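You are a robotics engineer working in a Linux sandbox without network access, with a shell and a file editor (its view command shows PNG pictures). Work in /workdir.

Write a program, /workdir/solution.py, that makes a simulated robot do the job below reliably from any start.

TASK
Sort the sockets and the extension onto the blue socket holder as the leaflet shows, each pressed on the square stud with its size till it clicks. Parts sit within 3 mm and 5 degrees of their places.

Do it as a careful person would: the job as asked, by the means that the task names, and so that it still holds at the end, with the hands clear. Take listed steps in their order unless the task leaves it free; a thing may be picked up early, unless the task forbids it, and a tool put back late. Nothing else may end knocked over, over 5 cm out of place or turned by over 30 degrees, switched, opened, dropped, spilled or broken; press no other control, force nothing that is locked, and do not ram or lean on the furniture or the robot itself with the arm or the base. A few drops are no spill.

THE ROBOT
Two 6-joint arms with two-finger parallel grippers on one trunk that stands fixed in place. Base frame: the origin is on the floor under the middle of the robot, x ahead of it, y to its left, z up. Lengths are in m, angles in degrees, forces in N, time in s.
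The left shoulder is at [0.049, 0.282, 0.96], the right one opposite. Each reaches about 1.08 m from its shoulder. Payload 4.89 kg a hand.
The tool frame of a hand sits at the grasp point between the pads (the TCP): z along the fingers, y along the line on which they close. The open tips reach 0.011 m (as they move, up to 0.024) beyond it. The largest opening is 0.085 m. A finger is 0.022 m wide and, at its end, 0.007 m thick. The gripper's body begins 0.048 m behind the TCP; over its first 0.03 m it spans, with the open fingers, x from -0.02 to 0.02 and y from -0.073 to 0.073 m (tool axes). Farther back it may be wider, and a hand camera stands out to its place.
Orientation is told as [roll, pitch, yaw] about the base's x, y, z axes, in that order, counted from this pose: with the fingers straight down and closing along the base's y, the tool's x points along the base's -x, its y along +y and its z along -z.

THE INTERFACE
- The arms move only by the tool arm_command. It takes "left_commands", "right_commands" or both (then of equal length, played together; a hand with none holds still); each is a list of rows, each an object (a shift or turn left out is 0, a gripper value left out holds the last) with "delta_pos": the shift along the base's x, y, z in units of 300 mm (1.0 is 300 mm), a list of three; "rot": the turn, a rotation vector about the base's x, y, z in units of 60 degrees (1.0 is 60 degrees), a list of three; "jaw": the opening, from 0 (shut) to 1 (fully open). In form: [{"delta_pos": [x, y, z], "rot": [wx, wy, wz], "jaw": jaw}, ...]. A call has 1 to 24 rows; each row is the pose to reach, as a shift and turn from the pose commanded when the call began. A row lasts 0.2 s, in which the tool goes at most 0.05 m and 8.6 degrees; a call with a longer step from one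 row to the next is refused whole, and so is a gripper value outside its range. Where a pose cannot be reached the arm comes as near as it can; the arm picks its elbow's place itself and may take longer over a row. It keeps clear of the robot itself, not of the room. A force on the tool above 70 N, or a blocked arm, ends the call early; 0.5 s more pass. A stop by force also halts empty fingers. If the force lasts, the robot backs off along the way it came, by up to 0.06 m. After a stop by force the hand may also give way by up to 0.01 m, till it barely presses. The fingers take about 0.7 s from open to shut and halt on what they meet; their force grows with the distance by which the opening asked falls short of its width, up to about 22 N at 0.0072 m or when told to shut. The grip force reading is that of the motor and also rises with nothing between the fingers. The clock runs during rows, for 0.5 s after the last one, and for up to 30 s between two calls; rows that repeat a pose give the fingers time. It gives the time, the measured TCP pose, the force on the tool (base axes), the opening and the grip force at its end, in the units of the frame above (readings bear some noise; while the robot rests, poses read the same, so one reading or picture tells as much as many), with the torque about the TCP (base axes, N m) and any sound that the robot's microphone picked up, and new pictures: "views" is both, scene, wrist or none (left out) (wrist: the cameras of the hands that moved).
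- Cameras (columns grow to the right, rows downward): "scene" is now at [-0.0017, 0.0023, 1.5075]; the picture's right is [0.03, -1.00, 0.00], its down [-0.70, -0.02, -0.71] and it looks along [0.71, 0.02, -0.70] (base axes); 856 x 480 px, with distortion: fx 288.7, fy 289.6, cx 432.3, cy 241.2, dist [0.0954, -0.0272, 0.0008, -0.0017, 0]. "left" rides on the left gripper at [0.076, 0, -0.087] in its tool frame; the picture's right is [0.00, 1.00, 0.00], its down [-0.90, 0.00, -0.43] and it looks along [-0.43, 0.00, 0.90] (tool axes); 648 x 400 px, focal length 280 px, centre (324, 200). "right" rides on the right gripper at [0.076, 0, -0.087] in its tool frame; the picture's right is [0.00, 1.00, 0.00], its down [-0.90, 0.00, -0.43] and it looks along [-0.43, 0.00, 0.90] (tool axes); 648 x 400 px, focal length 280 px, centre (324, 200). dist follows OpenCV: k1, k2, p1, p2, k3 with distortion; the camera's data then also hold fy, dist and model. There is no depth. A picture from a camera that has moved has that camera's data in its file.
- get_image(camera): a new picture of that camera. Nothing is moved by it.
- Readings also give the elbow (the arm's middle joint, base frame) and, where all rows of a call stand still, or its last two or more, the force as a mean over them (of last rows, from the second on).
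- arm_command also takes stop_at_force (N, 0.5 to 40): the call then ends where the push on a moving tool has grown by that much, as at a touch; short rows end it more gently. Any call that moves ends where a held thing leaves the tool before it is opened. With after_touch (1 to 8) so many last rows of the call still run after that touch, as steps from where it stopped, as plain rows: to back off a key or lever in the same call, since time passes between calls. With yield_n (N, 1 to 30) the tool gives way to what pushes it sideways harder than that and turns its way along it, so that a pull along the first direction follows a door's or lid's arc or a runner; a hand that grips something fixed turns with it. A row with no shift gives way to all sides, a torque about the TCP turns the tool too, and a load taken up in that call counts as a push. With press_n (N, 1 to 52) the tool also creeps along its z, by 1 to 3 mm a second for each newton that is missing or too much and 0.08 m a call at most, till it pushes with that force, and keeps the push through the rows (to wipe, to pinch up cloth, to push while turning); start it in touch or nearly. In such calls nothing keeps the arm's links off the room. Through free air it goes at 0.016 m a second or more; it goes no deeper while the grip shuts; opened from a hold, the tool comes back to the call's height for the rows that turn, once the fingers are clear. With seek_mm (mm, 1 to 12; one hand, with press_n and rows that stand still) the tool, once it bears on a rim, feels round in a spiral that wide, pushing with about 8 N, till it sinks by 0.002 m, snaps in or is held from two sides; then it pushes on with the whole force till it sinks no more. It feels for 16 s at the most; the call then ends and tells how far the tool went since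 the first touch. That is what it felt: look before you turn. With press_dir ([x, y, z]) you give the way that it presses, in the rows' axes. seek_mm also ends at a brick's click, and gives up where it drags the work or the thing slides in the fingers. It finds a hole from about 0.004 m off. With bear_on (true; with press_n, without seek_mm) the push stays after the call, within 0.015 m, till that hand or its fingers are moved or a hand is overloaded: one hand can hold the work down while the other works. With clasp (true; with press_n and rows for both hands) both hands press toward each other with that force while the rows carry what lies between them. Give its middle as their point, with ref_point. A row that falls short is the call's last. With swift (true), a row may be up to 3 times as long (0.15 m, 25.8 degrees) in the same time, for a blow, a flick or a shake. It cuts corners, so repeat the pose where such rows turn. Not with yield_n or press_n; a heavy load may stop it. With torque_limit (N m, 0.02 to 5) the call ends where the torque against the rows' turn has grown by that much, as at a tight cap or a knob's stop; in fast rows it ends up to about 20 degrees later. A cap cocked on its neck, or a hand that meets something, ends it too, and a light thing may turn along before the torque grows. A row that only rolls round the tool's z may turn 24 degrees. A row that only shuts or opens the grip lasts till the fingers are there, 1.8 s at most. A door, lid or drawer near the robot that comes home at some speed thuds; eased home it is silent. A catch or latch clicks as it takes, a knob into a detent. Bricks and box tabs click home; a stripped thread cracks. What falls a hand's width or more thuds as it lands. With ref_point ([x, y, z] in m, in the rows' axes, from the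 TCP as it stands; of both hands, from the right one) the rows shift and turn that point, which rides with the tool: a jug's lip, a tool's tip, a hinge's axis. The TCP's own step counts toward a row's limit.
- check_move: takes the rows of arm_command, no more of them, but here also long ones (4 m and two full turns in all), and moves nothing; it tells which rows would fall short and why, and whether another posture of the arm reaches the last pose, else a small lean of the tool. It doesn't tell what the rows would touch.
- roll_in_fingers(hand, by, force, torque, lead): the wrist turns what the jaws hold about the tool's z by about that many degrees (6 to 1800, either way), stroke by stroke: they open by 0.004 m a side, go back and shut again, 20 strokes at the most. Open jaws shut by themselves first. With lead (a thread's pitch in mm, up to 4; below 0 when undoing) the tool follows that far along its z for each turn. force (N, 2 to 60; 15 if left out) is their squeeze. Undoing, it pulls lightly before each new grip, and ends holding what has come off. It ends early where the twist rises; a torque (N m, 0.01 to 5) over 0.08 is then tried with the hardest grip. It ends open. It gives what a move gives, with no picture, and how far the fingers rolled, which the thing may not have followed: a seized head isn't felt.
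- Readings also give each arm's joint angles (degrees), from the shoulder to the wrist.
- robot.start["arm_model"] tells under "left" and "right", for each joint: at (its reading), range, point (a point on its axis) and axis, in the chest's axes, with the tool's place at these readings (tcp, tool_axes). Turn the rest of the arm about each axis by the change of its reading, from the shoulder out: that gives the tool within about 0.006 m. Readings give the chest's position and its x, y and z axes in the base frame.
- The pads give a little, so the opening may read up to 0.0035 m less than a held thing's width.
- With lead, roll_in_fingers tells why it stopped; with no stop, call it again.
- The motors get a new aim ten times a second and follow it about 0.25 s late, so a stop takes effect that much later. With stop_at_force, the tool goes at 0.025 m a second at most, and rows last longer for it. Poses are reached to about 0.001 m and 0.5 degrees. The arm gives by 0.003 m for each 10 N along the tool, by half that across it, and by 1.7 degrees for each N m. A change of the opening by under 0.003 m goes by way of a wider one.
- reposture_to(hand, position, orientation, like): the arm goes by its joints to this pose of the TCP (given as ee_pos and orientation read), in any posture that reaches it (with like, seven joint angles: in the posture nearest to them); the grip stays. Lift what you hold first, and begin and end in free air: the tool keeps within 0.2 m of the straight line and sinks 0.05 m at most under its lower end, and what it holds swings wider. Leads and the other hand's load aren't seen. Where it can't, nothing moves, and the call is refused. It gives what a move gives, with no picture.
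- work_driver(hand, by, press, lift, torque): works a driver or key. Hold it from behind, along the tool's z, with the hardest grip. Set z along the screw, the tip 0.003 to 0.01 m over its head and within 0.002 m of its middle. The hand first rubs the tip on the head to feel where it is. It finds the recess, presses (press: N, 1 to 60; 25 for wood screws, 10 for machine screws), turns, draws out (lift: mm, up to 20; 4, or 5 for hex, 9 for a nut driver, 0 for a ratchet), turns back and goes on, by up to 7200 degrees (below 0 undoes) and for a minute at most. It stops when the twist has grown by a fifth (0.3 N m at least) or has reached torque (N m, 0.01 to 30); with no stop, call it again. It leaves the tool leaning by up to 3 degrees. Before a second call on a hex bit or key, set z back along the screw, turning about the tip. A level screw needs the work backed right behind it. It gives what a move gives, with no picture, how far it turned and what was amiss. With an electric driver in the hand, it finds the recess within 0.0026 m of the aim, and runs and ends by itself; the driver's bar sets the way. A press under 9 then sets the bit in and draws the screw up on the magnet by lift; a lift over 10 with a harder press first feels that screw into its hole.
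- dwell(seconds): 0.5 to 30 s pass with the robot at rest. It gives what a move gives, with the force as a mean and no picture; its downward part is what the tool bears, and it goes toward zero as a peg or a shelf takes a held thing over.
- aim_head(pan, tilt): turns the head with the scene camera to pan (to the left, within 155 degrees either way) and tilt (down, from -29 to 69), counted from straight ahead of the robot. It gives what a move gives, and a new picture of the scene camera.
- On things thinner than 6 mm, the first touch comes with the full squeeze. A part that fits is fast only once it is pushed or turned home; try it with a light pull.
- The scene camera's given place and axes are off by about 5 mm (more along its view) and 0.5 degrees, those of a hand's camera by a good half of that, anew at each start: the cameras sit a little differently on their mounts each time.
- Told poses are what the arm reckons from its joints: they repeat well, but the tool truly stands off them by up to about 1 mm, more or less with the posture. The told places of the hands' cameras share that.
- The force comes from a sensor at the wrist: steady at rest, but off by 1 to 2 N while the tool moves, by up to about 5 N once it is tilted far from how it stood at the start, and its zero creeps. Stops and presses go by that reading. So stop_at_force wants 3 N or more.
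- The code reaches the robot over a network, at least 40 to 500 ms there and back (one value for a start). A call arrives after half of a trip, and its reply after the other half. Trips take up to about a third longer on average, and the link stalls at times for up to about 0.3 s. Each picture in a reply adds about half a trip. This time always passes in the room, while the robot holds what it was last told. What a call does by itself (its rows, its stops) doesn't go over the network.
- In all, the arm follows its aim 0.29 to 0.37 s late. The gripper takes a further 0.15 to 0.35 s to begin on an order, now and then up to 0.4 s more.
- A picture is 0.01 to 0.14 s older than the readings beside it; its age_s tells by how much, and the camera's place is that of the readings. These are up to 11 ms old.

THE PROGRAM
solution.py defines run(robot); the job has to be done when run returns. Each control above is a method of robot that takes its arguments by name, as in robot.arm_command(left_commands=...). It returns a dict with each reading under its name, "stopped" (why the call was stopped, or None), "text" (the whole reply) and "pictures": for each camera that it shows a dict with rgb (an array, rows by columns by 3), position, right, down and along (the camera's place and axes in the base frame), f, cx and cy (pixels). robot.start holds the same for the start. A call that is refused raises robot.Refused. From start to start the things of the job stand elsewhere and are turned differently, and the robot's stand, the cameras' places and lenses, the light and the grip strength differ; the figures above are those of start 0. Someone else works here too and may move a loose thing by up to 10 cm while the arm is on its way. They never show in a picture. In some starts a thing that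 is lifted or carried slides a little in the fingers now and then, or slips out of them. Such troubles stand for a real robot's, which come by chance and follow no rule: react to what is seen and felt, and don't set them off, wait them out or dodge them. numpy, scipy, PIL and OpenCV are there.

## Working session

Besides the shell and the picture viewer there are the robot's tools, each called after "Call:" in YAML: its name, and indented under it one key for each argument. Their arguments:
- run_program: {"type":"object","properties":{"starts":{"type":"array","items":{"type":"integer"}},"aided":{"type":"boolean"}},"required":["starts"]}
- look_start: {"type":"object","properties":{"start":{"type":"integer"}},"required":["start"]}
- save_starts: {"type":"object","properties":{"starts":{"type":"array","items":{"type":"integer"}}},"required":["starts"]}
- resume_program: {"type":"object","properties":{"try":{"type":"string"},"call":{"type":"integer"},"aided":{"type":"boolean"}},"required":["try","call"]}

Start 0 reads:
time: 0.0
left_ee_pos: [0.5022, 0.249, 1.083]
left_orientation: [0.0, 0.0, 0.0]
left_wrist_force: [0.0, 0.0, 0.0]
left_ft_torque: [0.0, 0.0, 0.0]
left_gripper_width: 0.0853
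left_grasp_force: 0.1
left_joint angles: [4.7, -4.4, 0.0, 103.0, 98.6, 90.0, 4.7]
left_elbow: [0.027, 0.416, 1.3839]
right_ee_pos: [0.5505, -0.2283, 1.0586]
right_orientation: [0.1, 0.0, 0.0]
right_wrist_force: [0.0, 0.0, 0.0]
right_ft_torque: [0.0, 0.0, 0.0]
right_gripper_width: 0.0853
right_grasp_force: 0.1
right_joint angles: [6.6, 3.6, 0.0, 98.7, 102.2, 89.9, 6.6]
right_elbow: [0.0859, -0.41, 1.384]
chest position: [-0.0, -0.0001, 0.96]
chest axes: [[1.0, 0.0, 0.0], [0.0, 1.0, 0.0], [0.0, 0.0, 1.0]]
head pan, tilt: [1.6, 44.4]
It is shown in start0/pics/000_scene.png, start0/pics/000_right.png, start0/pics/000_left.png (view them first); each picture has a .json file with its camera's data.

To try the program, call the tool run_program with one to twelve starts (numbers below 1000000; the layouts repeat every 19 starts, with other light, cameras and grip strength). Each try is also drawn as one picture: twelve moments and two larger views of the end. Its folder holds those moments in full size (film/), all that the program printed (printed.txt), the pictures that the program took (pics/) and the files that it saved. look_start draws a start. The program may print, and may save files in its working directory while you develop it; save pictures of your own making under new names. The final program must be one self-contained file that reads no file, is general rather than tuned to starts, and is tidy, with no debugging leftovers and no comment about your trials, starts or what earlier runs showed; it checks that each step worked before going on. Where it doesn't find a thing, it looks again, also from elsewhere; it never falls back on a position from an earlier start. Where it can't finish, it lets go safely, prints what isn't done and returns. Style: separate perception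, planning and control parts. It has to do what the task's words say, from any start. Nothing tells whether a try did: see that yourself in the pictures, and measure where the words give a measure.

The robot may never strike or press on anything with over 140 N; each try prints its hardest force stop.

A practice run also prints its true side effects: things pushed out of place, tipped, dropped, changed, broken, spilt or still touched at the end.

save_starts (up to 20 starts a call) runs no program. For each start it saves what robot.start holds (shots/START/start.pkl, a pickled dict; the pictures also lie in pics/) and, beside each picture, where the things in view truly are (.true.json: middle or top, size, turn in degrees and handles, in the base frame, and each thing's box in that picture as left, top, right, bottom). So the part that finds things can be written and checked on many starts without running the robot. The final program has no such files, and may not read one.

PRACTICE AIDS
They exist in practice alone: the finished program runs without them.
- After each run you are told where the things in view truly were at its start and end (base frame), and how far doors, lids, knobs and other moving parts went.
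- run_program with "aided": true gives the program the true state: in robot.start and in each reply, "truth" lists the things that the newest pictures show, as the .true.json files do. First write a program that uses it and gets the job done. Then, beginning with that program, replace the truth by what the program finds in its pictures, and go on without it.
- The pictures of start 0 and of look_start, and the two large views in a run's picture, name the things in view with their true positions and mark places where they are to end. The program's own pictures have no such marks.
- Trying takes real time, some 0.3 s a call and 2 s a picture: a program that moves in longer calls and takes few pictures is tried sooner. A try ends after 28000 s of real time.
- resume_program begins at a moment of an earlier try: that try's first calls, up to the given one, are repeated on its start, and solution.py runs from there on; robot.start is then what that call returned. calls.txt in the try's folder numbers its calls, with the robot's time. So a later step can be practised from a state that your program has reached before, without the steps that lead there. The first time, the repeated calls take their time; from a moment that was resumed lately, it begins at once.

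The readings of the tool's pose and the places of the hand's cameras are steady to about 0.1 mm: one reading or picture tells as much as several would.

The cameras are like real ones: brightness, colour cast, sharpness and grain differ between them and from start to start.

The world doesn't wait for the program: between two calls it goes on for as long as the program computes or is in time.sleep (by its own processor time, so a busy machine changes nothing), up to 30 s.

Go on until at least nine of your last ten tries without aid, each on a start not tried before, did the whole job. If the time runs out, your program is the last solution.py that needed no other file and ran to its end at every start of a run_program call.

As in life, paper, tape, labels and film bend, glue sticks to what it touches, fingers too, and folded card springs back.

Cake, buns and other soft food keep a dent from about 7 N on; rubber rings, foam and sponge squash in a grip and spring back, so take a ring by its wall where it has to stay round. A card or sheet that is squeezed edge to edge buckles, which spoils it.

```bash
cd /workdir; ls -laR . | head -50; cat start0/pics/*.json; nproc; free -g; python3 -c "import cv2, scipy, numpy; print(cv2.__version__, scipy.__version__, numpy.__version__)"
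```

```text
.:
total 16
drwxr-xr-x  4 agent agent 4096 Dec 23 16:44 .
drwxr-xr-x 22 root  root  4096 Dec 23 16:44 ..
drwxr-xr-x  2 agent agent 4096 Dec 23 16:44 pics
drwxr-xr-x  3 agent agent 4096 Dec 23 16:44 start0

./pics:
total 8
drwxr-xr-x 2 agent agent 4096 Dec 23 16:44 .
drwxr-xr-x 4 agent agent 4096 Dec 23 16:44 ..

./start0:
total 12
drwxr-xr-x 3 agent agent 4096 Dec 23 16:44 .
drwxr-xr-x 4 agent agent 4096 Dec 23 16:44 ..
drwxr-xr-x 2 agent agent 4096 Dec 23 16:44 pics

./start0/pics:
total 1272
drwxr-xr-x 2 agent agent   4096 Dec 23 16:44 .
drwxr-xr-x 3 agent agent   4096 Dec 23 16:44 ..
-rw-r--r-- 1 agent agent    191 Jan  1  1970 000_left.json
-rw-r--r-- 1 agent agent 305232 Jan  1  1970 000_left.png
-rw-r--r-- 1 agent agent    195 Jan  1  1970 000_right.json
-rw-r--r-- 1 agent agent 323717 Jan  1  1970 000_right.png
-rw-r--r-- 1 agent agent    278 Jan  1  1970 000_scene.json
-rw-r--r-- 1 agent agent 646730 Jan  1  1970 000_scene.png
{"position": [0.4262, 0.2497, 1.1699], "right": [0.0003, 1.0, -0.0009], "down": [0.9025, 0.0, 0.4308], "along": [0.4308, -0.001, -0.9025], "f": 279.8, "cx": 324.0, "cy": 200.0, "age_s": 0.04}{"position": [0.4745, -0.2285, 1.1458], "right": [0.0014, 1.0, 0.0004], "down": [0.903, -0.0013, 0.4298], "along": [0.4298, -0.0003, -0.903], "f": 279.8, "cx": 324.0, "cy": 200.0, "age_s": 0.025}{"position": [-0.0017, 0.0023, 1.5075], "right": [0.0271, -0.9996, 0.0], "down": [-0.6992, -0.0189, -0.7146], "along": [0.7144, 0.0194, -0.6995], "f": 288.7, "cx": 432.3, "cy": 241.2, "fy": 289.6, "dist": [0.0954, -0.0272, 0.0008, -0.0017, 0], "model": "radial", "age_s": 0.043}2
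               total        used        free      shared  buff/cache   available
Mem:               3           0           3           0           0           3
Swap:              0           0           0
4.12.0 1.16.1 2.3.5
```

View /workdir/start0/pics/000_scene.png

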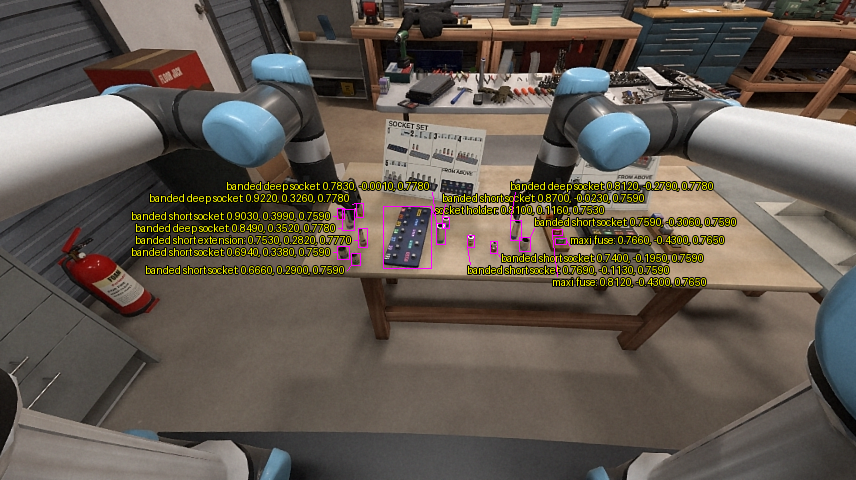

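View /workdir/start0/pics/000_right.png

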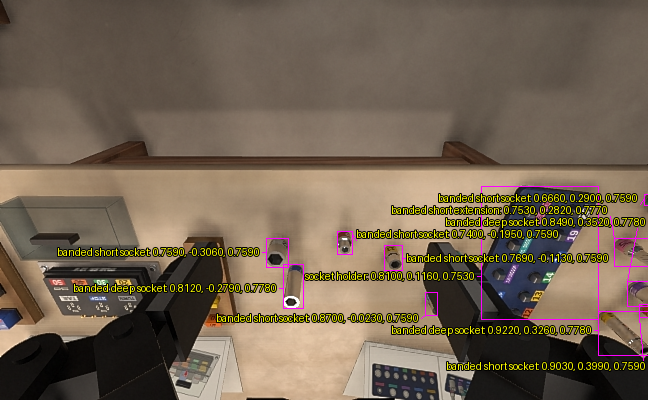

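View /workdir/start0/pics/000_left.png

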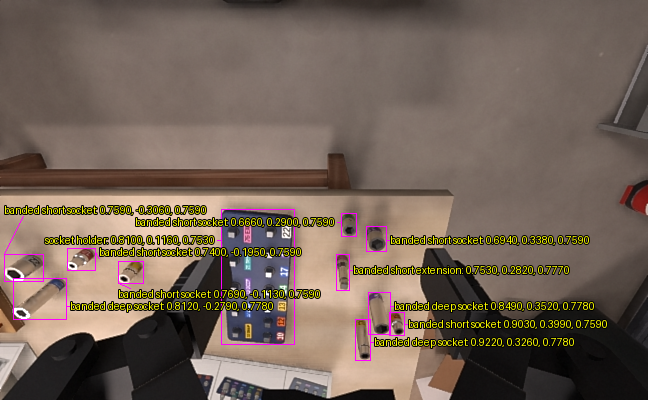

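Call:
save_starts:
  starts: [0,1,2,3,4,5,6,7,8,9,10,11,12,13,14,15,16,17,18]

```text
shots/0: start.pkl, pics/000_scene.true.json, pics/000_right.true.json, pics/000_left.true.json
shots/1: start.pkl, pics/000_scene.true.json, pics/000_right.true.json, pics/000_left.true.json
shots/2: start.pkl, pics/000_scene.true.json, pics/000_right.true.json, pics/000_left.true.json
shots/3: start.pkl, pics/000_scene.true.json, pics/000_right.true.json, pics/000_left.true.json
shots/4: start.pkl, pics/000_scene.true.json, pics/000_right.true.json, pics/000_left.true.json
shots/5: start.pkl, pics/000_scene.true.json, pics/000_right.true.json, pics/000_left.true.json
shots/6: start.pkl, pics/000_scene.true.json, pics/000_right.true.json, pics/000_left.true.json
shots/7: start.pkl, pics/000_scene.true.json, pics/000_right.true.json, pics/000_left.true.json
shots/8: start.pkl, pics/000_scene.true.json, pics/000_right.true.json, pics/000_left.true.json
shots/9: start.pkl, pics/000_scene.true.json, pics/000_right.true.json, pics/000_left.true.json
shots/10: start.pkl, pics/000_scene.true.json, pics/000_right.true.json, pics/000_left.true.json
shots/11: start.pkl, pics/000_scene.true.json, pics/000_right.true.json, pics/000_left.true.json
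shots/12: start.pkl, pics/000_scene.true.json, pics/000_right.true.json, pics/000_left.true.json
shots/13: start.pkl, pics/000_scene.true.json, pics/000_right.true.json, pics/000_left.true.json
shots/14: start.pkl, pics/000_scene.true.json, pics/000_right.true.json, pics/000_left.true.json
shots/15: start.pkl, pics/000_scene.true.json, pics/000_right.true.json, pics/000_left.true.json
shots/16: start.pkl, pics/000_scene.true.json, pics/000_right.true.json, pics/000_left.true.json
shots/17: start.pkl, pics/000_scene.true.json, pics/000_right.true.json, pics/000_left.true.json
shots/18: start.pkl, pics/000_scene.true.json, pics/000_right.true.json, pics/000_left.true.json
```

Call:
look_start:
  start: 1

```text
time: 0.0
left_ee_pos: [0.6223, 0.2457, 1.0342]
left_orientation: [-0.1, -0.1, 0.0]
left_wrist_force: [0.0, 0.0, 0.0]
left_ft_torque: [0.0, 0.0, 0.0]
left_gripper_width: 0.0852
left_grasp_force: 0.2
left_joint angles: [4.0, 12.7, 0.0, 91.9, 104.7, 90.0, 4.0]
left_elbow: [0.1531, 0.406, 1.375]
right_ee_pos: [0.6134, -0.3081, 1.0111]
right_orientation: [0.0, -0.1, 0.0]
right_wrist_force: [0.0, 0.0, 0.0]
right_ft_torque: [0.0, 0.0, 0.0]
right_gripper_width: 0.0852
right_grasp_force: 0.0
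right_joint angles: [-2.3, 10.4, 0.0, 98.2, 108.6, 90.0, -2.3]
right_elbow: [0.137, -0.416, 1.3781]
chest position: [0.0001, -0.0001, 0.96]
chest axes: [[1.0, 0.0, 0.0], [0.0, 1.0, 0.0], [0.0, 0.0, 1.0]]
head pan, tilt: [-9.5, 46.7]
pictures: runs/002_start1/pics/000_scene.png, runs/002_start1/pics/000_right.png, runs/002_start1/pics/000_left.png
```

```bash
cd /workdir; ls shots/0 shots/0/pics; cat shots/0/pics/000_scene.true.json; echo; python3 -c "
import pickle
d=pickle.load(open('shots/0/start.pkl','rb'))
for k,v in d.items():
    if k=='pictures':
        for c,p in v.items(): print(c,{kk:(vv if kk!='rgb' else vv.shape) for kk,vv in p.items()})
    else: print(k,':',v)
"
```

```text
shots/0:
pics
start.pkl

shots/0/pics:
000_left.json
000_left.png
000_left.true.json
000_right.json
000_right.png
000_right.true.json
000_scene.json
000_scene.png
000_scene.true.json
{"time_s": 0.0, "things": [{"name": "socket holder", "centre": [0.81, 0.116, 0.753], "size": [0.32, 0.124, 0.027], "yaw": 174.0, "tilt": 0, "foot_top_z": [0.74, 0.767], "box": [383, 206, 431, 268]}, {"name": "banded short socket", "centre": [0.74, -0.195, 0.759], "size": [0.023, 0.023, 0.038], "yaw": -131.0, "tilt": 0, "foot_top_z": [0.74, 0.778], "box": [490, 241, 497, 253]}, {"name": "banded short socket", "centre": [0.903, 0.399, 0.759], "size": [0.023, 0.023, 0.038], "yaw": 26.0, "tilt": 0, "foot_top_z": [0.74, 0.778], "box": [337, 208, 344, 219]}, {"name": "banded short socket", "centre": [0.769, -0.113, 0.759], "size": [0.023, 0.023, 0.038], "yaw": 163.0, "tilt": 0, "foot_top_z": [0.74, 0.778], "box": [467, 235, 474, 247]}, {"name": "banded short socket", "centre": [0.666, 0.29, 0.759], "size": [0.023, 0.023, 0.038], "yaw": -152.0, "tilt": 0, "foot_top_z": [0.74, 0.778], "box": [351, 253, 360, 265]},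 {"name": "banded short socket", "centre": [0.87, -0.023, 0.759], "size": [0.025, 0.025, 0.038], "yaw": -122.0, "tilt": 0, "foot_top_z": [0.74, 0.778], "box": [442, 217, 449, 228]}, {"name": "banded short socket", "centre": [0.694, 0.338, 0.759], "size": [0.028, 0.028, 0.038], "yaw": -178.0, "tilt": 0, "foot_top_z": [0.74, 0.778], "box": [337, 246, 349, 259]}, {"name": "banded short socket", "centre": [0.759, -0.306, 0.759], "size": [0.032, 0.032, 0.038], "yaw": 89.0, "tilt": 0, "foot_top_z": [0.74, 0.778], "box": [519, 237, 530, 251]}, {"name": "banded deep socket", "centre": [0.922, 0.326, 0.778], "size": [0.023, 0.023, 0.077], "yaw": 28.0, "tilt": 0, "foot_top_z": [0.74, 0.817], "box": [356, 203, 363, 217]}, {"name": "banded deep socket", "centre": [0.812, -0.279, 0.778], "size": [0.025, 0.025, 0.077], "yaw": 81.0, "tilt": 0, "foot_top_z": [0.74, 0.817], "box": [510, 220, 521, 240]}, {"name": "banded deep socket", "centre": [0.849, 0.352, 0.778], "size": [0.028, 0.028, 0.077], "yaw": -108.0, "tilt": 0, "foot_top_z": [0.74, 0.817], "box": [342, 209, 354, 230]}, {"name": "banded deep socket", "centre": [0.783, -0.001, 0.778], "size": [0.03, 0.03, 0.077], "yaw": -19.0, "tilt": 0, "foot_top_z": [0.74, 0.817], "box": [436, 223, 445, 244]}, {"name": "banded short extension", "centre": [0.753, 0.282, 0.777], "size": [0.023, 0.023, 0.075], "yaw": 82.0, "tilt": 0, "foot_top_z": [0.74, 0.815], "box": [358, 228, 367, 247]}, {"name": "maxi fuse", "centre": [0.766, -0.43, 0.765], "size": [0.029, 0.009, 0.034], "yaw": -90.0, "tilt": 0, "foot_top_z": [0.747, 0.782], "box": [555, 238, 566, 244]}, {"name": "maxi fuse", "centre": [0.812, -0.43, 0.765], "size": [0.029, 0.009, 0.034], "yaw": -90.0, "tilt": 0, "foot_top_z": [0.747, 0.782], "box": [552, 229, 562, 235]}]}
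stopped : None
text : time: 0.0
left_ee_pos: [0.5022, 0.249, 1.083]
left_orientation: [0.0, 0.0, 0.0]
left_wrist_force: [0.0, 0.0, 0.0]
left_ft_torque: [0.0, 0.0, 0.0]
left_gripper_width: 0.0853
left_grasp_force: 0.1
left_joint angles: [4.7, -4.4, 0.0, 103.0, 98.6, 90.0, 4.7]
left_elbow: [0.027, 0.416, 1.3839]
right_ee_pos: [0.5505, -0.2283, 1.0586]
right_orientation: [0.1, 0.0, 0.0]
right_wrist_force: [0.0, 0.0, 0.0]
right_ft_torque: [0.0, 0.0, 0.0]
right_gripper_width: 0.0853
right_grasp_force: 0.1
right_joint angles: [6.6, 3.6, 0.0, 98.7, 102.2, 89.9, 6.6]
right_elbow: [0.0859, -0.41, 1.384]
chest position: [-0.0, -0.0001, 0.96]
chest axes: [[1.0, 0.0, 0.0], [0.0, 1.0, 0.0], [0.0, 0.0, 1.0]]
head pan, tilt: [1.6, 44.4]
time : 0.0
left_ee_pos : [0.5022, 0.249, 1.083]
left_orientation : [0.0, 0.0, 0.0]
left_wrist_force : [0.0, 0.0, 0.0]
left_ft_torque : [0.0, 0.0, 0.0]
left_gripper_width : 0.0853
left_grasp_force : 0.1
left_joint angles : [4.7, -4.4, 0.0, 103.0, 98.6, 90.0, 4.7]
left_elbow : [0.027, 0.416, 1.3839]
right_ee_pos : [0.5505, -0.2283, 1.0586]
right_orientation : [0.1, 0.0, 0.0]
right_wrist_force : [0.0, 0.0, 0.0]
right_ft_torque : [0.0, 0.0, 0.0]
right_gripper_width : 0.0853
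right_grasp_force : 0.1
right_joint angles : [6.6, 3.6, 0.0, 98.7, 102.2, 89.9, 6.6]
right_elbow : [0.0859, -0.41, 1.384]
chest position : [-0.0, -0.0001, 0.96]
chest axes : [[1.0, 0.0, 0.0], [0.0, 1.0, 0.0], [0.0, 0.0, 1.0]]
head pan, tilt : [1.6, 44.4]
scene {'position': array([-0.0017,  0.0023,  1.5075]), 'right': array([ 0.0271, -0.9996,  0.    ]), 'down': array([-0.6992, -0.0189, -0.7146]), 'along': array([ 0.7144,  0.0194, -0.6995]), 'f': 288.7, 'cx': 432.3, 'cy': 241.2, 'fy': 289.6, 'dist': array([ 0.0954, -0.0272,  0.0008, -0.0017,  0.    ]), 'model': 'radial', 'age_s': 0.043, 'rgb': (480, 856, 3)}
right {'position': array([ 0.4745, -0.2285,  1.1458]), 'right': array([1.4e-03, 1.0e+00, 4.0e-04]), 'down': array([ 0.903 , -0.0013,  0.4298]), 'along': array([ 4.298e-01, -3.000e-04, -9.030e-01]), 'f': 279.8, 'cx': 324.0, 'cy': 200.0, 'age_s': 0.025, 'rgb': (400, 648, 3)}
left {'position': array([0.4262, 0.2497, 1.1699]), 'right': array([ 3.e-04,  1.e+00, -9.e-04]), 'down': array([0.9025, 0.    , 0.4308]), 'along': array([ 0.4308, -0.001 , -0.9025]), 'f': 279.8, 'cx': 324.0, 'cy': 200.0, 'age_s': 0.04, 'rgb': (400, 648, 3)}
arm_model : {'left': {'at': [4.71, -4.43, 0.0, 103.04, 98.62, 89.99, 4.72], 'range': [[-170.0, 170.0], [-95.0, 112.0], [0.0, 0.0], [2.0, 164.0], [-66.0, 273.0], [-170.0, 170.0], [-175.0, 175.0]], 'point': [[0.06, 0.42, 0.0], [0.0487, 0.2825, 0.0], [0.0487, 0.2825, 0.0], [0.0267, 0.4157, 0.4237], [0.413, 0.3839, 0.3651], [0.4026, 0.2573, 0.3651], [0.5022, 0.2491, 0.2651]], 'axis': [[0.0, 0.0, -1.0], [0.0821, 0.9966, 0.0], [0.0, 0.0, 0.0], [0.0821, 0.9966, 0.0], [-0.0821, -0.9966, 0.0], [0.9966, -0.0821, 0.0003], [-0.0003, 0.0002, 1.0]], 'slides': [False, False, False, False, False, False, False], 'tcp': [0.5023, 0.2491, 0.1231], 'tool_axes': [[-1.0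, -0.0002, -0.0003], [-0.0002, 1.0, -0.0002], [0.0003, -0.0002, -1.0]]}, 'right': {'at': [6.58, 3.59, 0.0, 98.69, 102.24, 89.93, 6.63], 'range': [[-170.0, 170.0], [-95.0, 112.0], [0.0, 0.0], [2.0, 164.0], [-66.0, 273.0], [-170.0, 170.0], [-175.0, 175.0]], 'point': [[0.06, -0.42, 0.0], [0.0442, -0.2829, 0.0], [0.0442, -0.2829, 0.0], [0.0856, -0.41, 0.4242], [0.4662, -0.3661, 0.3408], [0.4516, -0.2399, 0.3408], [0.5508, -0.2284, 0.2407]], 'axis': [[0.0, 0.0, 1.0], [-0.1146, 0.9934, 0.0], [0.0, 0.0, 0.0], [-0.1146, 0.9934, 0.0], [0.1146, -0.9934, 0.0], [-0.9934, -0.1146, 0.0007], [-0.0009, 0.0011, -1.0]], 'slides': [False, False, False, False, False, False, False], 'tcp': [0.5507, -0.2282, 0.0987], 'tool_axes': [[-1.0, 0.0009, 0.0009], [0.0009, 1.0, 0.0011], [-0.0009, 0.0011, -1.0]]}}
```

View /workdir/runs/002_start1/pics/000_scene.png

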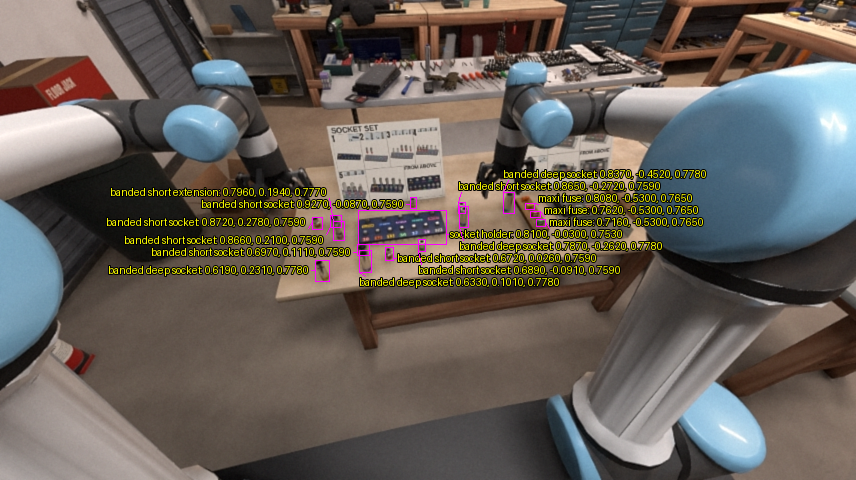

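```bash
cd /workdir; cat > summ.py <<'E'
import json,pickle
for s in range(19):
    T={}
    for c in ['scene','left','right']:
        for t in json.load(open(f'shots/{s}/pics/000_{c}.true.json'))['things']:
            T[(t['name'],tuple(t['centre']))]=t
    d=pickle.load(open(f'shots/{s}/start.pkl','rb'))
    print('START',s,d['left_ee_pos'],d['right_ee_pos'],d['head pan, tilt'], len(T))
    for t in T.values():
        if 'fuse' in t['name']: continue
        print('   ',t['name'][7:] if 'band' in t['name'] else t['name'],t['centre'],t['size'],t['yaw'],t['tilt'])
E
python3 summ.py
```

```text
START 0 [0.5022, 0.249, 1.083] [0.5505, -0.2283, 1.0586] [1.6, 44.4] 15
    socket holder [0.81, 0.116, 0.753] [0.32, 0.124, 0.027] 174.0 0
    short socket [0.74, -0.195, 0.759] [0.023, 0.023, 0.038] -131.0 0
    short socket [0.903, 0.399, 0.759] [0.023, 0.023, 0.038] 26.0 0
    short socket [0.769, -0.113, 0.759] [0.023, 0.023, 0.038] 163.0 0
    short socket [0.666, 0.29, 0.759] [0.023, 0.023, 0.038] -152.0 0
    short socket [0.87, -0.023, 0.759] [0.025, 0.025, 0.038] -122.0 0
    short socket [0.694, 0.338, 0.759] [0.028, 0.028, 0.038] -178.0 0
    short socket [0.759, -0.306, 0.759] [0.032, 0.032, 0.038] 89.0 0
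    deep socket [0.922, 0.326, 0.778] [0.023, 0.023, 0.077] 28.0 0
    deep socket [0.812, -0.279, 0.778] [0.025, 0.025, 0.077] 81.0 0
    deep socket [0.849, 0.352, 0.778] [0.028, 0.028, 0.077] -108.0 0
    deep socket [0.783, -0.001, 0.778] [0.03, 0.03, 0.077] -19.0 0
    short extension [0.753, 0.282, 0.777] [0.023, 0.023, 0.075] 82.0 0
START 1 [0.6223, 0.2457, 1.0342] [0.6134, -0.3081, 1.0111] [-9.5, 46.7] 16
    socket holder [0.81, -0.03, 0.753] [0.32, 0.124, 0.027] -90.0 0
    short socket [0.672, 0.026, 0.759] [0.023, 0.023, 0.038] 99.0 0
    short socket [0.872, 0.278, 0.759] [0.023, 0.023, 0.038] 63.0 0
    short socket [0.927, -0.087, 0.759] [0.023, 0.023, 0.038] 161.0 0
    short socket [0.689, -0.091, 0.759] [0.023, 0.023, 0.038] 70.0 0
    short socket [0.865, -0.272, 0.759] [0.025, 0.025, 0.038] -152.0 0
    short socket [0.866, 0.21, 0.759] [0.028, 0.028, 0.038] 115.0 0
    short socket [0.697, 0.111, 0.759] [0.032, 0.032, 0.038] -26.0 0
    deep socket [0.619, 0.231, 0.778] [0.023, 0.023, 0.077] 89.0 0
    deep socket [0.787, -0.262, 0.778] [0.025, 0.025, 0.077] -126.0 0
    deep socket [0.633, 0.101, 0.778] [0.028, 0.028, 0.077] 20.0 0
    deep socket [0.837, -0.452, 0.778] [0.03, 0.03, 0.077] -71.0 0
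    short extension [0.796, 0.194, 0.777] [0.023, 0.023, 0.075] 120.0 0
START 2 [0.6661, 0.2486, 1.0322] [0.6202, -0.3404, 1.0826] [-13.0, 50.9] 16
    socket holder [0.601, -0.005, 0.753] [0.32, 0.124, 0.027] -16.0 0
    short socket [0.58, -0.295, 0.759] [0.023, 0.023, 0.038] 79.0 0
    short socket [0.481, 0.157, 0.759] [0.023, 0.023, 0.038] -136.0 0
    short socket [0.706, -0.21, 0.759] [0.023, 0.023, 0.038] -48.0 0
    short socket [0.806, 0.182, 0.759] [0.023, 0.023, 0.038] -149.0 0
    short socket [0.536, -0.266, 0.759] [0.025, 0.025, 0.038] -175.0 0
    short socket [0.745, 0.166, 0.759] [0.028, 0.028, 0.038] 152.0 0
    short socket [0.668, -0.32, 0.759] [0.032, 0.032, 0.038] -31.0 0
    deep socket [0.535, 0.145, 0.778] [0.023, 0.023, 0.077] 173.0 0
    deep socket [0.598, -0.452, 0.778] [0.025, 0.025, 0.077] -37.0 0
    deep socket [0.611, 0.169, 0.778] [0.028, 0.028, 0.077] -139.0 0
    deep socket [0.462, -0.256, 0.778] [0.03, 0.03, 0.077] -179.0 0
    short extension [0.913, 0.157, 0.777] [0.023, 0.023, 0.075] 164.0 0
START 3 [0.5769, 0.1524, 1.07] [0.5324, -0.2928, 1.0738] [-6.0, 45.5] 15
    socket holder [0.775, -0.044, 0.753] [0.32, 0.124, 0.027] -91.0 0
    short socket [0.665, -0.253, 0.759] [0.023, 0.023, 0.038] -17.0 0
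    short socket [0.637, 0.054, 0.759] [0.023, 0.023, 0.038] -94.0 0
    short socket [0.715, -0.304, 0.759] [0.023, 0.023, 0.038] 16.0 0
    short socket [0.641, 0.208, 0.759] [0.023, 0.023, 0.038] -37.0 0
    short socket [0.935, -0.281, 0.759] [0.025, 0.025, 0.038] 136.0 0
    short socket [0.841, 0.244, 0.759] [0.028, 0.028, 0.038] -180.0 0
    short socket [0.644, -0.156, 0.759] [0.032, 0.032, 0.038] -108.0 0
    deep socket [0.738, 0.182, 0.778] [0.023, 0.023, 0.077] 28.0 0
    deep socket [0.801, -0.288, 0.778] [0.025, 0.025, 0.077] -32.0 0
    deep socket [0.911, -0.063, 0.778] [0.028, 0.028, 0.077] 51.0 0
    deep socket [1.037, -0.275, 0.778] [0.03, 0.03, 0.077] -154.0 0
    short extension [0.933, 0.127, 0.777] [0.023, 0.023, 0.075] -50.0 0
START 4 [0.6476, 0.3714, 1.0115] [0.6893, -0.3115, 1.0432] [2.4, 49.4] 16
    socket holder [0.694, 0.046, 0.753] [0.32, 0.124, 0.027] -92.0 0
    short socket [0.577, -0.269, 0.759] [0.023, 0.023, 0.038] 177.0 0
    short socket [0.486, 0.122, 0.759] [0.023, 0.023, 0.038] -179.0 0
    short socket [0.659, -0.24, 0.759] [0.023, 0.023, 0.038] -100.0 0
    short socket [0.477, 0.04, 0.759] [0.023, 0.023, 0.038] 126.0 0
    short socket [0.528, -0.23, 0.759] [0.025, 0.025, 0.038] 170.0 0
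    short socket [0.538, 0.081, 0.759] [0.028, 0.028, 0.038] 65.0 0
    short socket [0.567, -0.156, 0.759] [0.032, 0.032, 0.038] -19.0 0
    deep socket [0.496, 0.246, 0.778] [0.023, 0.023, 0.077] 111.0 0
    deep socket [0.561, -0.087, 0.778] [0.025, 0.025, 0.077] -9.0 0
    deep socket [0.574, 0.208, 0.778] [0.028, 0.028, 0.077] -12.0 0
    deep socket [0.796, -0.215, 0.778] [0.03, 0.03, 0.077] -43.0 0
    short extension [0.504, 0.378, 0.777] [0.023, 0.023, 0.075] -27.0 0
START 5 [0.5372, 0.1594, 1.0524] [0.6068, -0.3686, 1.0816] [-1.6, 45.1] 16
    socket holder [0.781, 0.037, 0.753] [0.32, 0.124, 0.027] -93.0 0
    short socket [0.846, -0.21, 0.759] [0.023, 0.023, 0.038] 56.0 0
    short socket [0.9, 0.333, 0.759] [0.023, 0.023, 0.038] 6.0 0
    short socket [0.572, -0.338, 0.759] [0.023, 0.023, 0.038] 36.0 0
    short socket [0.751, 0.253, 0.759] [0.023, 0.023, 0.038] -44.0 0
    short socket [0.677, -0.134, 0.759] [0.025, 0.025, 0.038] -105.0 0
    short socket [0.684, 0.314, 0.759] [0.028, 0.028, 0.038] 32.0 0
    short socket [0.702, -0.245, 0.759] [0.032, 0.032, 0.038] 165.0 0
    deep socket [0.854, 0.253, 0.778] [0.023, 0.023, 0.077] 86.0 0
    deep socket [0.788, -0.378, 0.778] [0.025, 0.025, 0.077] -17.0 0
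    deep socket [0.627, 0.24, 0.778] [0.028, 0.028, 0.077] 37.0 0
    deep socket [0.658, -0.025, 0.778] [0.03, 0.03, 0.077] 106.0 0
    short extension [0.673, 0.121, 0.777] [0.023, 0.023, 0.075] -8.0 0
START 6 [0.6158, 0.3143, 1.0395] [0.5434, -0.1363, 1.0482] [1.3, 44.5] 15
    socket holder [0.81, 0.12, 0.753] [0.32, 0.124, 0.027] -90.0 0
    short socket [0.727, -0.077, 0.759] [0.023, 0.023, 0.038] -139.0 0
    short socket [0.873, 0.397, 0.759] [0.023, 0.023, 0.038] 43.0 0
    short socket [0.756, -0.175, 0.759] [0.023, 0.023, 0.038] -47.0 0
    short socket [0.627, 0.107, 0.759] [0.023, 0.023, 0.038] -133.0 0
    short socket [0.632, -0.033, 0.759] [0.025, 0.025, 0.038] -29.0 0
    short socket [0.644, 0.235, 0.759] [0.028, 0.028, 0.038] -23.0 0
    short socket [0.933, 0.082, 0.759] [0.032, 0.032, 0.038] -41.0 0
    deep socket [0.687, 0.172, 0.778] [0.023, 0.023, 0.077] -21.0 0
    deep socket [0.777, -0.261, 0.778] [0.025, 0.025, 0.077] -99.0 0
    deep socket [0.709, 0.293, 0.778] [0.028, 0.028, 0.077] -151.0 0
    deep socket [0.882, -0.111, 0.778] [0.03, 0.03, 0.077] 24.0 0
    short extension [0.92, 0.333, 0.777] [0.023, 0.023, 0.075] 49.0 0
START 7 [0.5362, 0.1664, 1.0547] [0.5284, -0.32, 0.9941] [-8.9, 49.6] 16
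    socket holder [0.719, -0.029, 0.753] [0.32, 0.124, 0.027] -90.0 0
    short socket [0.725, -0.436, 0.759] [0.023, 0.023, 0.038] 117.0 0
    short socket [0.591, 0.33, 0.759] [0.023, 0.023, 0.038] 35.0 0
    short socket [0.603, -0.235, 0.759] [0.023, 0.023, 0.038] 91.0 0
    short socket [0.704, 0.304, 0.759] [0.023, 0.023, 0.038] 6.0 0
    short socket [0.733, -0.222, 0.759] [0.025, 0.025, 0.038] 155.0 0
    short socket [0.611, -0.053, 0.759] [0.028, 0.028, 0.038] 34.0 0
    short socket [0.551, -0.051, 0.759] [0.032, 0.032, 0.038] 60.0 0
    deep socket [0.827, -0.022, 0.778] [0.023, 0.023, 0.077] 124.0 0
    deep socket [0.821, -0.202, 0.778] [0.025, 0.025, 0.077] -28.0 0
    deep socket [0.809, 0.262, 0.778] [0.028, 0.028, 0.077] -36.0 0
    deep socket [0.54, -0.124, 0.778] [0.03, 0.03, 0.077] -147.0 0
    short extension [0.588, 0.171, 0.777] [0.023, 0.023, 0.075] -41.0 0
START 8 [0.5304, 0.1828, 1.0478] [0.6392, -0.2568, 0.9947] [-1.6, 47.6] 16
    socket holder [0.647, -0.042, 0.753] [0.32, 0.124, 0.027] -128.0 0
    short socket [0.569, -0.313, 0.759] [0.023, 0.023, 0.038] 145.0 0
    short socket [0.837, 0.03, 0.759] [0.023, 0.023, 0.038] -4.0 0
    short socket [0.658, -0.317, 0.759] [0.023, 0.023, 0.038] -43.0 0
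    short socket [0.697, 0.279, 0.759] [0.023, 0.023, 0.038] 159.0 0
    short socket [0.783, -0.243, 0.759] [0.025, 0.025, 0.038] 32.0 0
    short socket [0.777, 0.318, 0.759] [0.028, 0.028, 0.038] 90.0 0
    short socket [0.716, -0.244, 0.759] [0.032, 0.032, 0.038] -147.0 0
    deep socket [0.833, 0.183, 0.778] [0.023, 0.023, 0.077] -82.0 0
    deep socket [0.84, -0.179, 0.778] [0.025, 0.025, 0.077] -93.0 0
    deep socket [0.686, 0.209, 0.778] [0.028, 0.028, 0.077] -170.0 0
    deep socket [0.838, -0.345, 0.778] [0.03, 0.03, 0.077] -78.0 0
    short extension [0.872, 0.291, 0.777] [0.023, 0.023, 0.075] 26.0 0
START 9 [0.6125, 0.3108, 1.0805] [0.5921, -0.1694, 1.073] [7.0, 48.4] 16
    socket holder [0.653, 0.05, 0.753] [0.32, 0.124, 0.027] -91.0 0
    short socket [0.533, -0.197, 0.759] [0.023, 0.023, 0.038] 60.0 0
    short socket [0.597, 0.266, 0.759] [0.023, 0.023, 0.038] -5.0 0
    short socket [0.846, -0.304, 0.759] [0.023, 0.023, 0.038] -168.0 0
    short socket [0.9, 0.312, 0.759] [0.023, 0.023, 0.038] 99.0 0
    short socket [0.761, -0.215, 0.759] [0.025, 0.025, 0.038] -63.0 0
    short socket [0.578, 0.339, 0.759] [0.028, 0.028, 0.038] 11.0 0
    short socket [0.496, -0.072, 0.759] [0.032, 0.032, 0.038] 32.0 0
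    deep socket [0.737, 0.322, 0.778] [0.023, 0.023, 0.077] -7.0 0
    deep socket [0.665, -0.172, 0.778] [0.025, 0.025, 0.077] 10.0 0
    deep socket [0.762, 0.202, 0.778] [0.028, 0.028, 0.077] -117.0 0
    deep socket [0.732, -0.269, 0.778] [0.03, 0.03, 0.077] -171.0 0
    short extension [0.479, 0.168, 0.777] [0.023, 0.023, 0.075] -45.0 0
START 10 [0.6928, 0.3365, 1.0325] [0.6045, -0.2236, 1.0624] [-5.3, 45.4] 13
    socket holder [0.754, -0.065, 0.753] [0.32, 0.124, 0.027] -87.0 0
    short socket [0.866, -0.227, 0.759] [0.023, 0.023, 0.038] 173.0 0
    short socket [0.745, 0.162, 0.759] [0.023, 0.023, 0.038] -3.0 0
    short socket [0.563, -0.108, 0.759] [0.023, 0.023, 0.038] 115.0 0
    short socket [0.583, -0.241, 0.759] [0.023, 0.023, 0.038] 164.0 0
    short socket [0.674, -0.301, 0.759] [0.025, 0.025, 0.038] 17.0 0
    short socket [0.841, 0.248, 0.759] [0.028, 0.028, 0.038] 137.0 0
    short socket [0.574, -0.388, 0.759] [0.032, 0.032, 0.038] -53.0 0
    deep socket [0.629, 0.1, 0.778] [0.023, 0.023, 0.077] 35.0 0
    deep socket [0.653, -0.209, 0.778] [0.025, 0.025, 0.077] 101.0 0
    deep socket [0.648, -0.043, 0.778] [0.028, 0.028, 0.077] 9.0 0
    deep socket [0.788, -0.32, 0.778] [0.03, 0.03, 0.077] 149.0 0
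    short extension [0.891, 0.161, 0.777] [0.023, 0.023, 0.075] -112.0 0
START 11 [0.6054, 0.409, 1.0142] [0.617, -0.1369, 1.071] [5.0, 46.3] 16
    socket holder [0.738, 0.115, 0.753] [0.32, 0.124, 0.027] -1.0 0
    short socket [0.593, -0.104, 0.759] [0.023, 0.023, 0.038] 122.0 0
    short socket [0.625, 0.292, 0.759] [0.023, 0.023, 0.038] 129.0 0
    short socket [0.782, 0.015, 0.759] [0.023, 0.023, 0.038] -61.0 0
    short socket [0.856, 0.416, 0.759] [0.023, 0.023, 0.038] -26.0 0
    short socket [0.71, -0.167, 0.759] [0.025, 0.025, 0.038] 85.0 0
    short socket [0.746, 0.359, 0.759] [0.028, 0.028, 0.038] -178.0 0
    short socket [0.859, -0.228, 0.759] [0.032, 0.032, 0.038] 47.0 0
    deep socket [0.745, -0.076, 0.778] [0.023, 0.023, 0.077] -2.0 0
    deep socket [0.839, -0.055, 0.778] [0.025, 0.025, 0.077] -80.0 0
    deep socket [0.676, 0.23, 0.778] [0.028, 0.028, 0.077] 105.0 0
    deep socket [0.683, -0.023, 0.778] [0.03, 0.03, 0.077] 10.0 0
    short extension [0.76, 0.256, 0.777] [0.023, 0.023, 0.075] 69.0 0
START 12 [0.5497, 0.3399, 1.0313] [0.5373, -0.1592, 1.0664] [1.3, 48.1] 16
    socket holder [0.613, 0.104, 0.753] [0.32, 0.124, 0.027] -117.0 0
    short socket [0.729, -0.211, 0.759] [0.023, 0.023, 0.038] 82.0 0
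    short socket [0.788, 0.038, 0.759] [0.023, 0.023, 0.038] -155.0 0
    short socket [0.836, 0.007, 0.759] [0.023, 0.023, 0.038] -68.0 0
    short socket [0.515, 0.348, 0.759] [0.023, 0.023, 0.038] -87.0 0
    short socket [0.648, -0.246, 0.759] [0.025, 0.025, 0.038] 34.0 0
    short socket [0.679, 0.428, 0.759] [0.028, 0.028, 0.038] 29.0 0
    short socket [0.56, -0.23, 0.759] [0.032, 0.032, 0.038] -56.0 0
    deep socket [0.625, 0.368, 0.778] [0.023, 0.023, 0.077] 82.0 0
    deep socket [0.801, -0.26, 0.778] [0.025, 0.025, 0.077] 99.0 0
    deep socket [0.568, 0.346, 0.778] [0.028, 0.028, 0.077] -122.0 0
    deep socket [0.772, -0.13, 0.778] [0.03, 0.03, 0.077] 130.0 0
    short extension [0.822, 0.161, 0.777] [0.023, 0.023, 0.075] -6.0 0
START 13 [0.6806, 0.4344, 1.0513] [0.574, -0.1859, 1.0273] [7.2, 45.6] 16
    socket holder [0.804, 0.186, 0.753] [0.32, 0.124, 0.027] -92.0 0
    short socket [0.612, 0.077, 0.759] [0.023, 0.023, 0.038] -19.0 0
    short socket [0.673, 0.135, 0.759] [0.023, 0.023, 0.038] 92.0 0
    short socket [0.765, -0.031, 0.759] [0.023, 0.023, 0.038] 157.0 0
    short socket [0.627, 0.247, 0.759] [0.023, 0.023, 0.038] 176.0 0
    short socket [0.767, -0.176, 0.759] [0.025, 0.025, 0.038] 73.0 0
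    short socket [0.609, 0.145, 0.759] [0.028, 0.028, 0.038] 48.0 0
    short socket [0.752, -0.257, 0.759] [0.032, 0.032, 0.038] -119.0 0
    deep socket [0.605, 0.423, 0.778] [0.023, 0.023, 0.077] 139.0 0
    deep socket [0.827, -0.143, 0.778] [0.025, 0.025, 0.077] -40.0 0
    deep socket [0.692, 0.385, 0.778] [0.028, 0.028, 0.077] 8.0 0
    deep socket [0.762, -0.1, 0.778] [0.03, 0.03, 0.077] 63.0 0
    short extension [0.627, 0.371, 0.777] [0.023, 0.023, 0.075] -131.0 0
START 14 [0.6514, 0.1665, 1.0171] [0.6434, -0.3857, 1.0064] [-0.3, 44.6] 16
    socket holder [0.749, -0.077, 0.753] [0.32, 0.124, 0.027] -90.0 0
    short socket [0.687, -0.277, 0.759] [0.023, 0.023, 0.038] 93.0 0
    short socket [0.778, 0.198, 0.759] [0.023, 0.023, 0.038] 144.0 0
    short socket [0.761, -0.321, 0.759] [0.023, 0.023, 0.038] -123.0 0
    short socket [0.8, 0.123, 0.759] [0.023, 0.023, 0.038] 75.0 0
    short socket [0.85, -0.105, 0.759] [0.025, 0.025, 0.038] -74.0 0
    short socket [0.601, 0.04, 0.759] [0.028, 0.028, 0.038] 42.0 0
    short socket [0.624, -0.044, 0.759] [0.032, 0.032, 0.038] -30.0 0
    deep socket [0.655, 0.182, 0.778] [0.023, 0.023, 0.077] -167.0 0
    deep socket [0.704, -0.353, 0.778] [0.025, 0.025, 0.077] -174.0 0
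    deep socket [0.903, 0.249, 0.778] [0.028, 0.028, 0.077] -112.0 0
    deep socket [0.924, -0.329, 0.778] [0.03, 0.03, 0.077] -7.0 0
    short extension [0.771, 0.265, 0.777] [0.023, 0.023, 0.075] -80.0 0
START 15 [0.5727, 0.2412, 0.9923] [0.5336, -0.1717, 0.9992] [6.4, 48.6] 16
    socket holder [0.666, 0.009, 0.753] [0.32, 0.124, 0.027] -175.0 0
    short socket [0.537, -0.146, 0.759] [0.023, 0.023, 0.038] 11.0 0
    short socket [0.725, 0.275, 0.759] [0.023, 0.023, 0.038] -12.0 0
    short socket [0.694, 0.118, 0.759] [0.023, 0.023, 0.038] 98.0 0
    short socket [0.528, 0.228, 0.759] [0.023, 0.023, 0.038] -177.0 0
    short socket [0.713, -0.258, 0.759] [0.025, 0.025, 0.038] 147.0 0
    short socket [0.635, 0.172, 0.759] [0.028, 0.028, 0.038] -44.0 0
    short socket [0.699, -0.113, 0.759] [0.032, 0.032, 0.038] 116.0 0
    deep socket [0.712, 0.351, 0.778] [0.023, 0.023, 0.077] -40.0 0
    deep socket [0.801, -0.133, 0.778] [0.025, 0.025, 0.077] 29.0 0
    deep socket [0.767, 0.495, 0.778] [0.028, 0.028, 0.077] -8.0 0
    deep socket [0.748, 0.201, 0.778] [0.03, 0.03, 0.077] -78.0 0
    short extension [0.777, 0.147, 0.777] [0.023, 0.023, 0.075] -166.0 0
START 16 [0.5508, 0.1031, 0.9873] [0.6248, -0.4664, 1.0866] [-10.7, 50.6] 16
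    socket holder [0.673, -0.078, 0.753] [0.32, 0.124, 0.027] 66.0 0
    short socket [0.737, -0.294, 0.759] [0.023, 0.023, 0.038] -14.0 0
    short socket [0.459, -0.009, 0.759] [0.023, 0.023, 0.038] -149.0 0
    short socket [0.75, -0.393, 0.759] [0.023, 0.023, 0.038] 110.0 0
    short socket [0.642, 0.138, 0.759] [0.023, 0.023, 0.038] 1.0 0
    short socket [0.478, -0.246, 0.759] [0.025, 0.025, 0.038] 32.0 0
    short socket [0.483, 0.042, 0.759] [0.028, 0.028, 0.038] 144.0 0
    short socket [0.477, -0.387, 0.759] [0.032, 0.032, 0.038] 3.0 0
    deep socket [0.829, 0.269, 0.778] [0.023, 0.023, 0.077] -25.0 0
    deep socket [0.532, -0.457, 0.778] [0.025, 0.025, 0.077] 2.0 0
    deep socket [0.719, 0.156, 0.778] [0.028, 0.028, 0.077] 157.0 0
    deep socket [0.618, -0.341, 0.778] [0.03, 0.03, 0.077] 148.0 0
    short extension [0.594, 0.301, 0.777] [0.023, 0.023, 0.075] 89.0 0
START 17 [0.6587, 0.2512, 1.0557] [0.6358, -0.2702, 1.0138] [1.6, 44.7] 16
    socket holder [0.796, 0.034, 0.753] [0.32, 0.124, 0.027] 95.0 0
    short socket [0.642, -0.304, 0.759] [0.023, 0.023, 0.038] 44.0 0
    short socket [0.659, 0.247, 0.759] [0.023, 0.023, 0.038] 133.0 0
    short socket [0.786, -0.21, 0.759] [0.023, 0.023, 0.038] 116.0 0
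    short socket [0.968, 0.225, 0.759] [0.023, 0.023, 0.038] 92.0 0
    short socket [0.928, -0.396, 0.759] [0.025, 0.025, 0.038] 52.0 0
    short socket [0.662, 0.1, 0.759] [0.028, 0.028, 0.038] 44.0 0
    short socket [0.655, -0.099, 0.759] [0.032, 0.032, 0.038] 0.0 0
    deep socket [0.741, 0.311, 0.778] [0.023, 0.023, 0.077] -158.0 0
    deep socket [0.904, -0.282, 0.778] [0.025, 0.025, 0.077] 81.0 0
    deep socket [1.015, 0.189, 0.778] [0.028, 0.028, 0.077] 7.0 0
    deep socket [0.68, -0.164, 0.778] [0.03, 0.03, 0.077] -72.0 0
    short extension [0.887, 0.275, 0.777] [0.023, 0.023, 0.075] -102.0 0
START 18 [0.5023, 0.2483, 1.0667] [0.7134, -0.2399, 0.9901] [3.7, 46.4] 16
    socket holder [0.755, 0.077, 0.753] [0.32, 0.124, 0.027] -86.0 0
    short socket [0.631, 0.151, 0.759] [0.023, 0.023, 0.038] -179.0 0
    short socket [0.631, 0.384, 0.759] [0.023, 0.023, 0.038] -1.0 0
    short socket [0.812, -0.154, 0.759] [0.023, 0.023, 0.038] 51.0 0
    short socket [0.596, 0.028, 0.759] [0.023, 0.023, 0.038] -169.0 0
    short socket [0.606, -0.214, 0.759] [0.025, 0.025, 0.038] 152.0 0
    short socket [0.579, 0.236, 0.759] [0.028, 0.028, 0.038] 178.0 0
    short socket [0.628, -0.051, 0.759] [0.032, 0.032, 0.038] -137.0 0
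    deep socket [0.636, 0.242, 0.778] [0.023, 0.023, 0.077] 89.0 0
    deep socket [0.744, -0.173, 0.778] [0.025, 0.025, 0.077] -37.0 0
    deep socket [0.983, 0.319, 0.778] [0.028, 0.028, 0.077] 70.0 0
    deep socket [0.872, -0.016, 0.778] [0.03, 0.03, 0.077] -143.0 0
    short extension [0.632, 0.432, 0.777] [0.023, 0.023, 0.075] 22.0 0
```

```bash
cd /workdir; python3 -c "
from PIL import Image
W=Image.new('RGB',(4*500,5*250))
for s in range(19):
    im=Image.open(f'shots/{s}/pics/000_scene.png').crop((228,100,628,300)).resize((500,250),Image.LANCZOS)
    W.paste(im,((s%4)*500,(s//4)*250))
W.save('pics/all.png')
"
```

```text
(no output)
```

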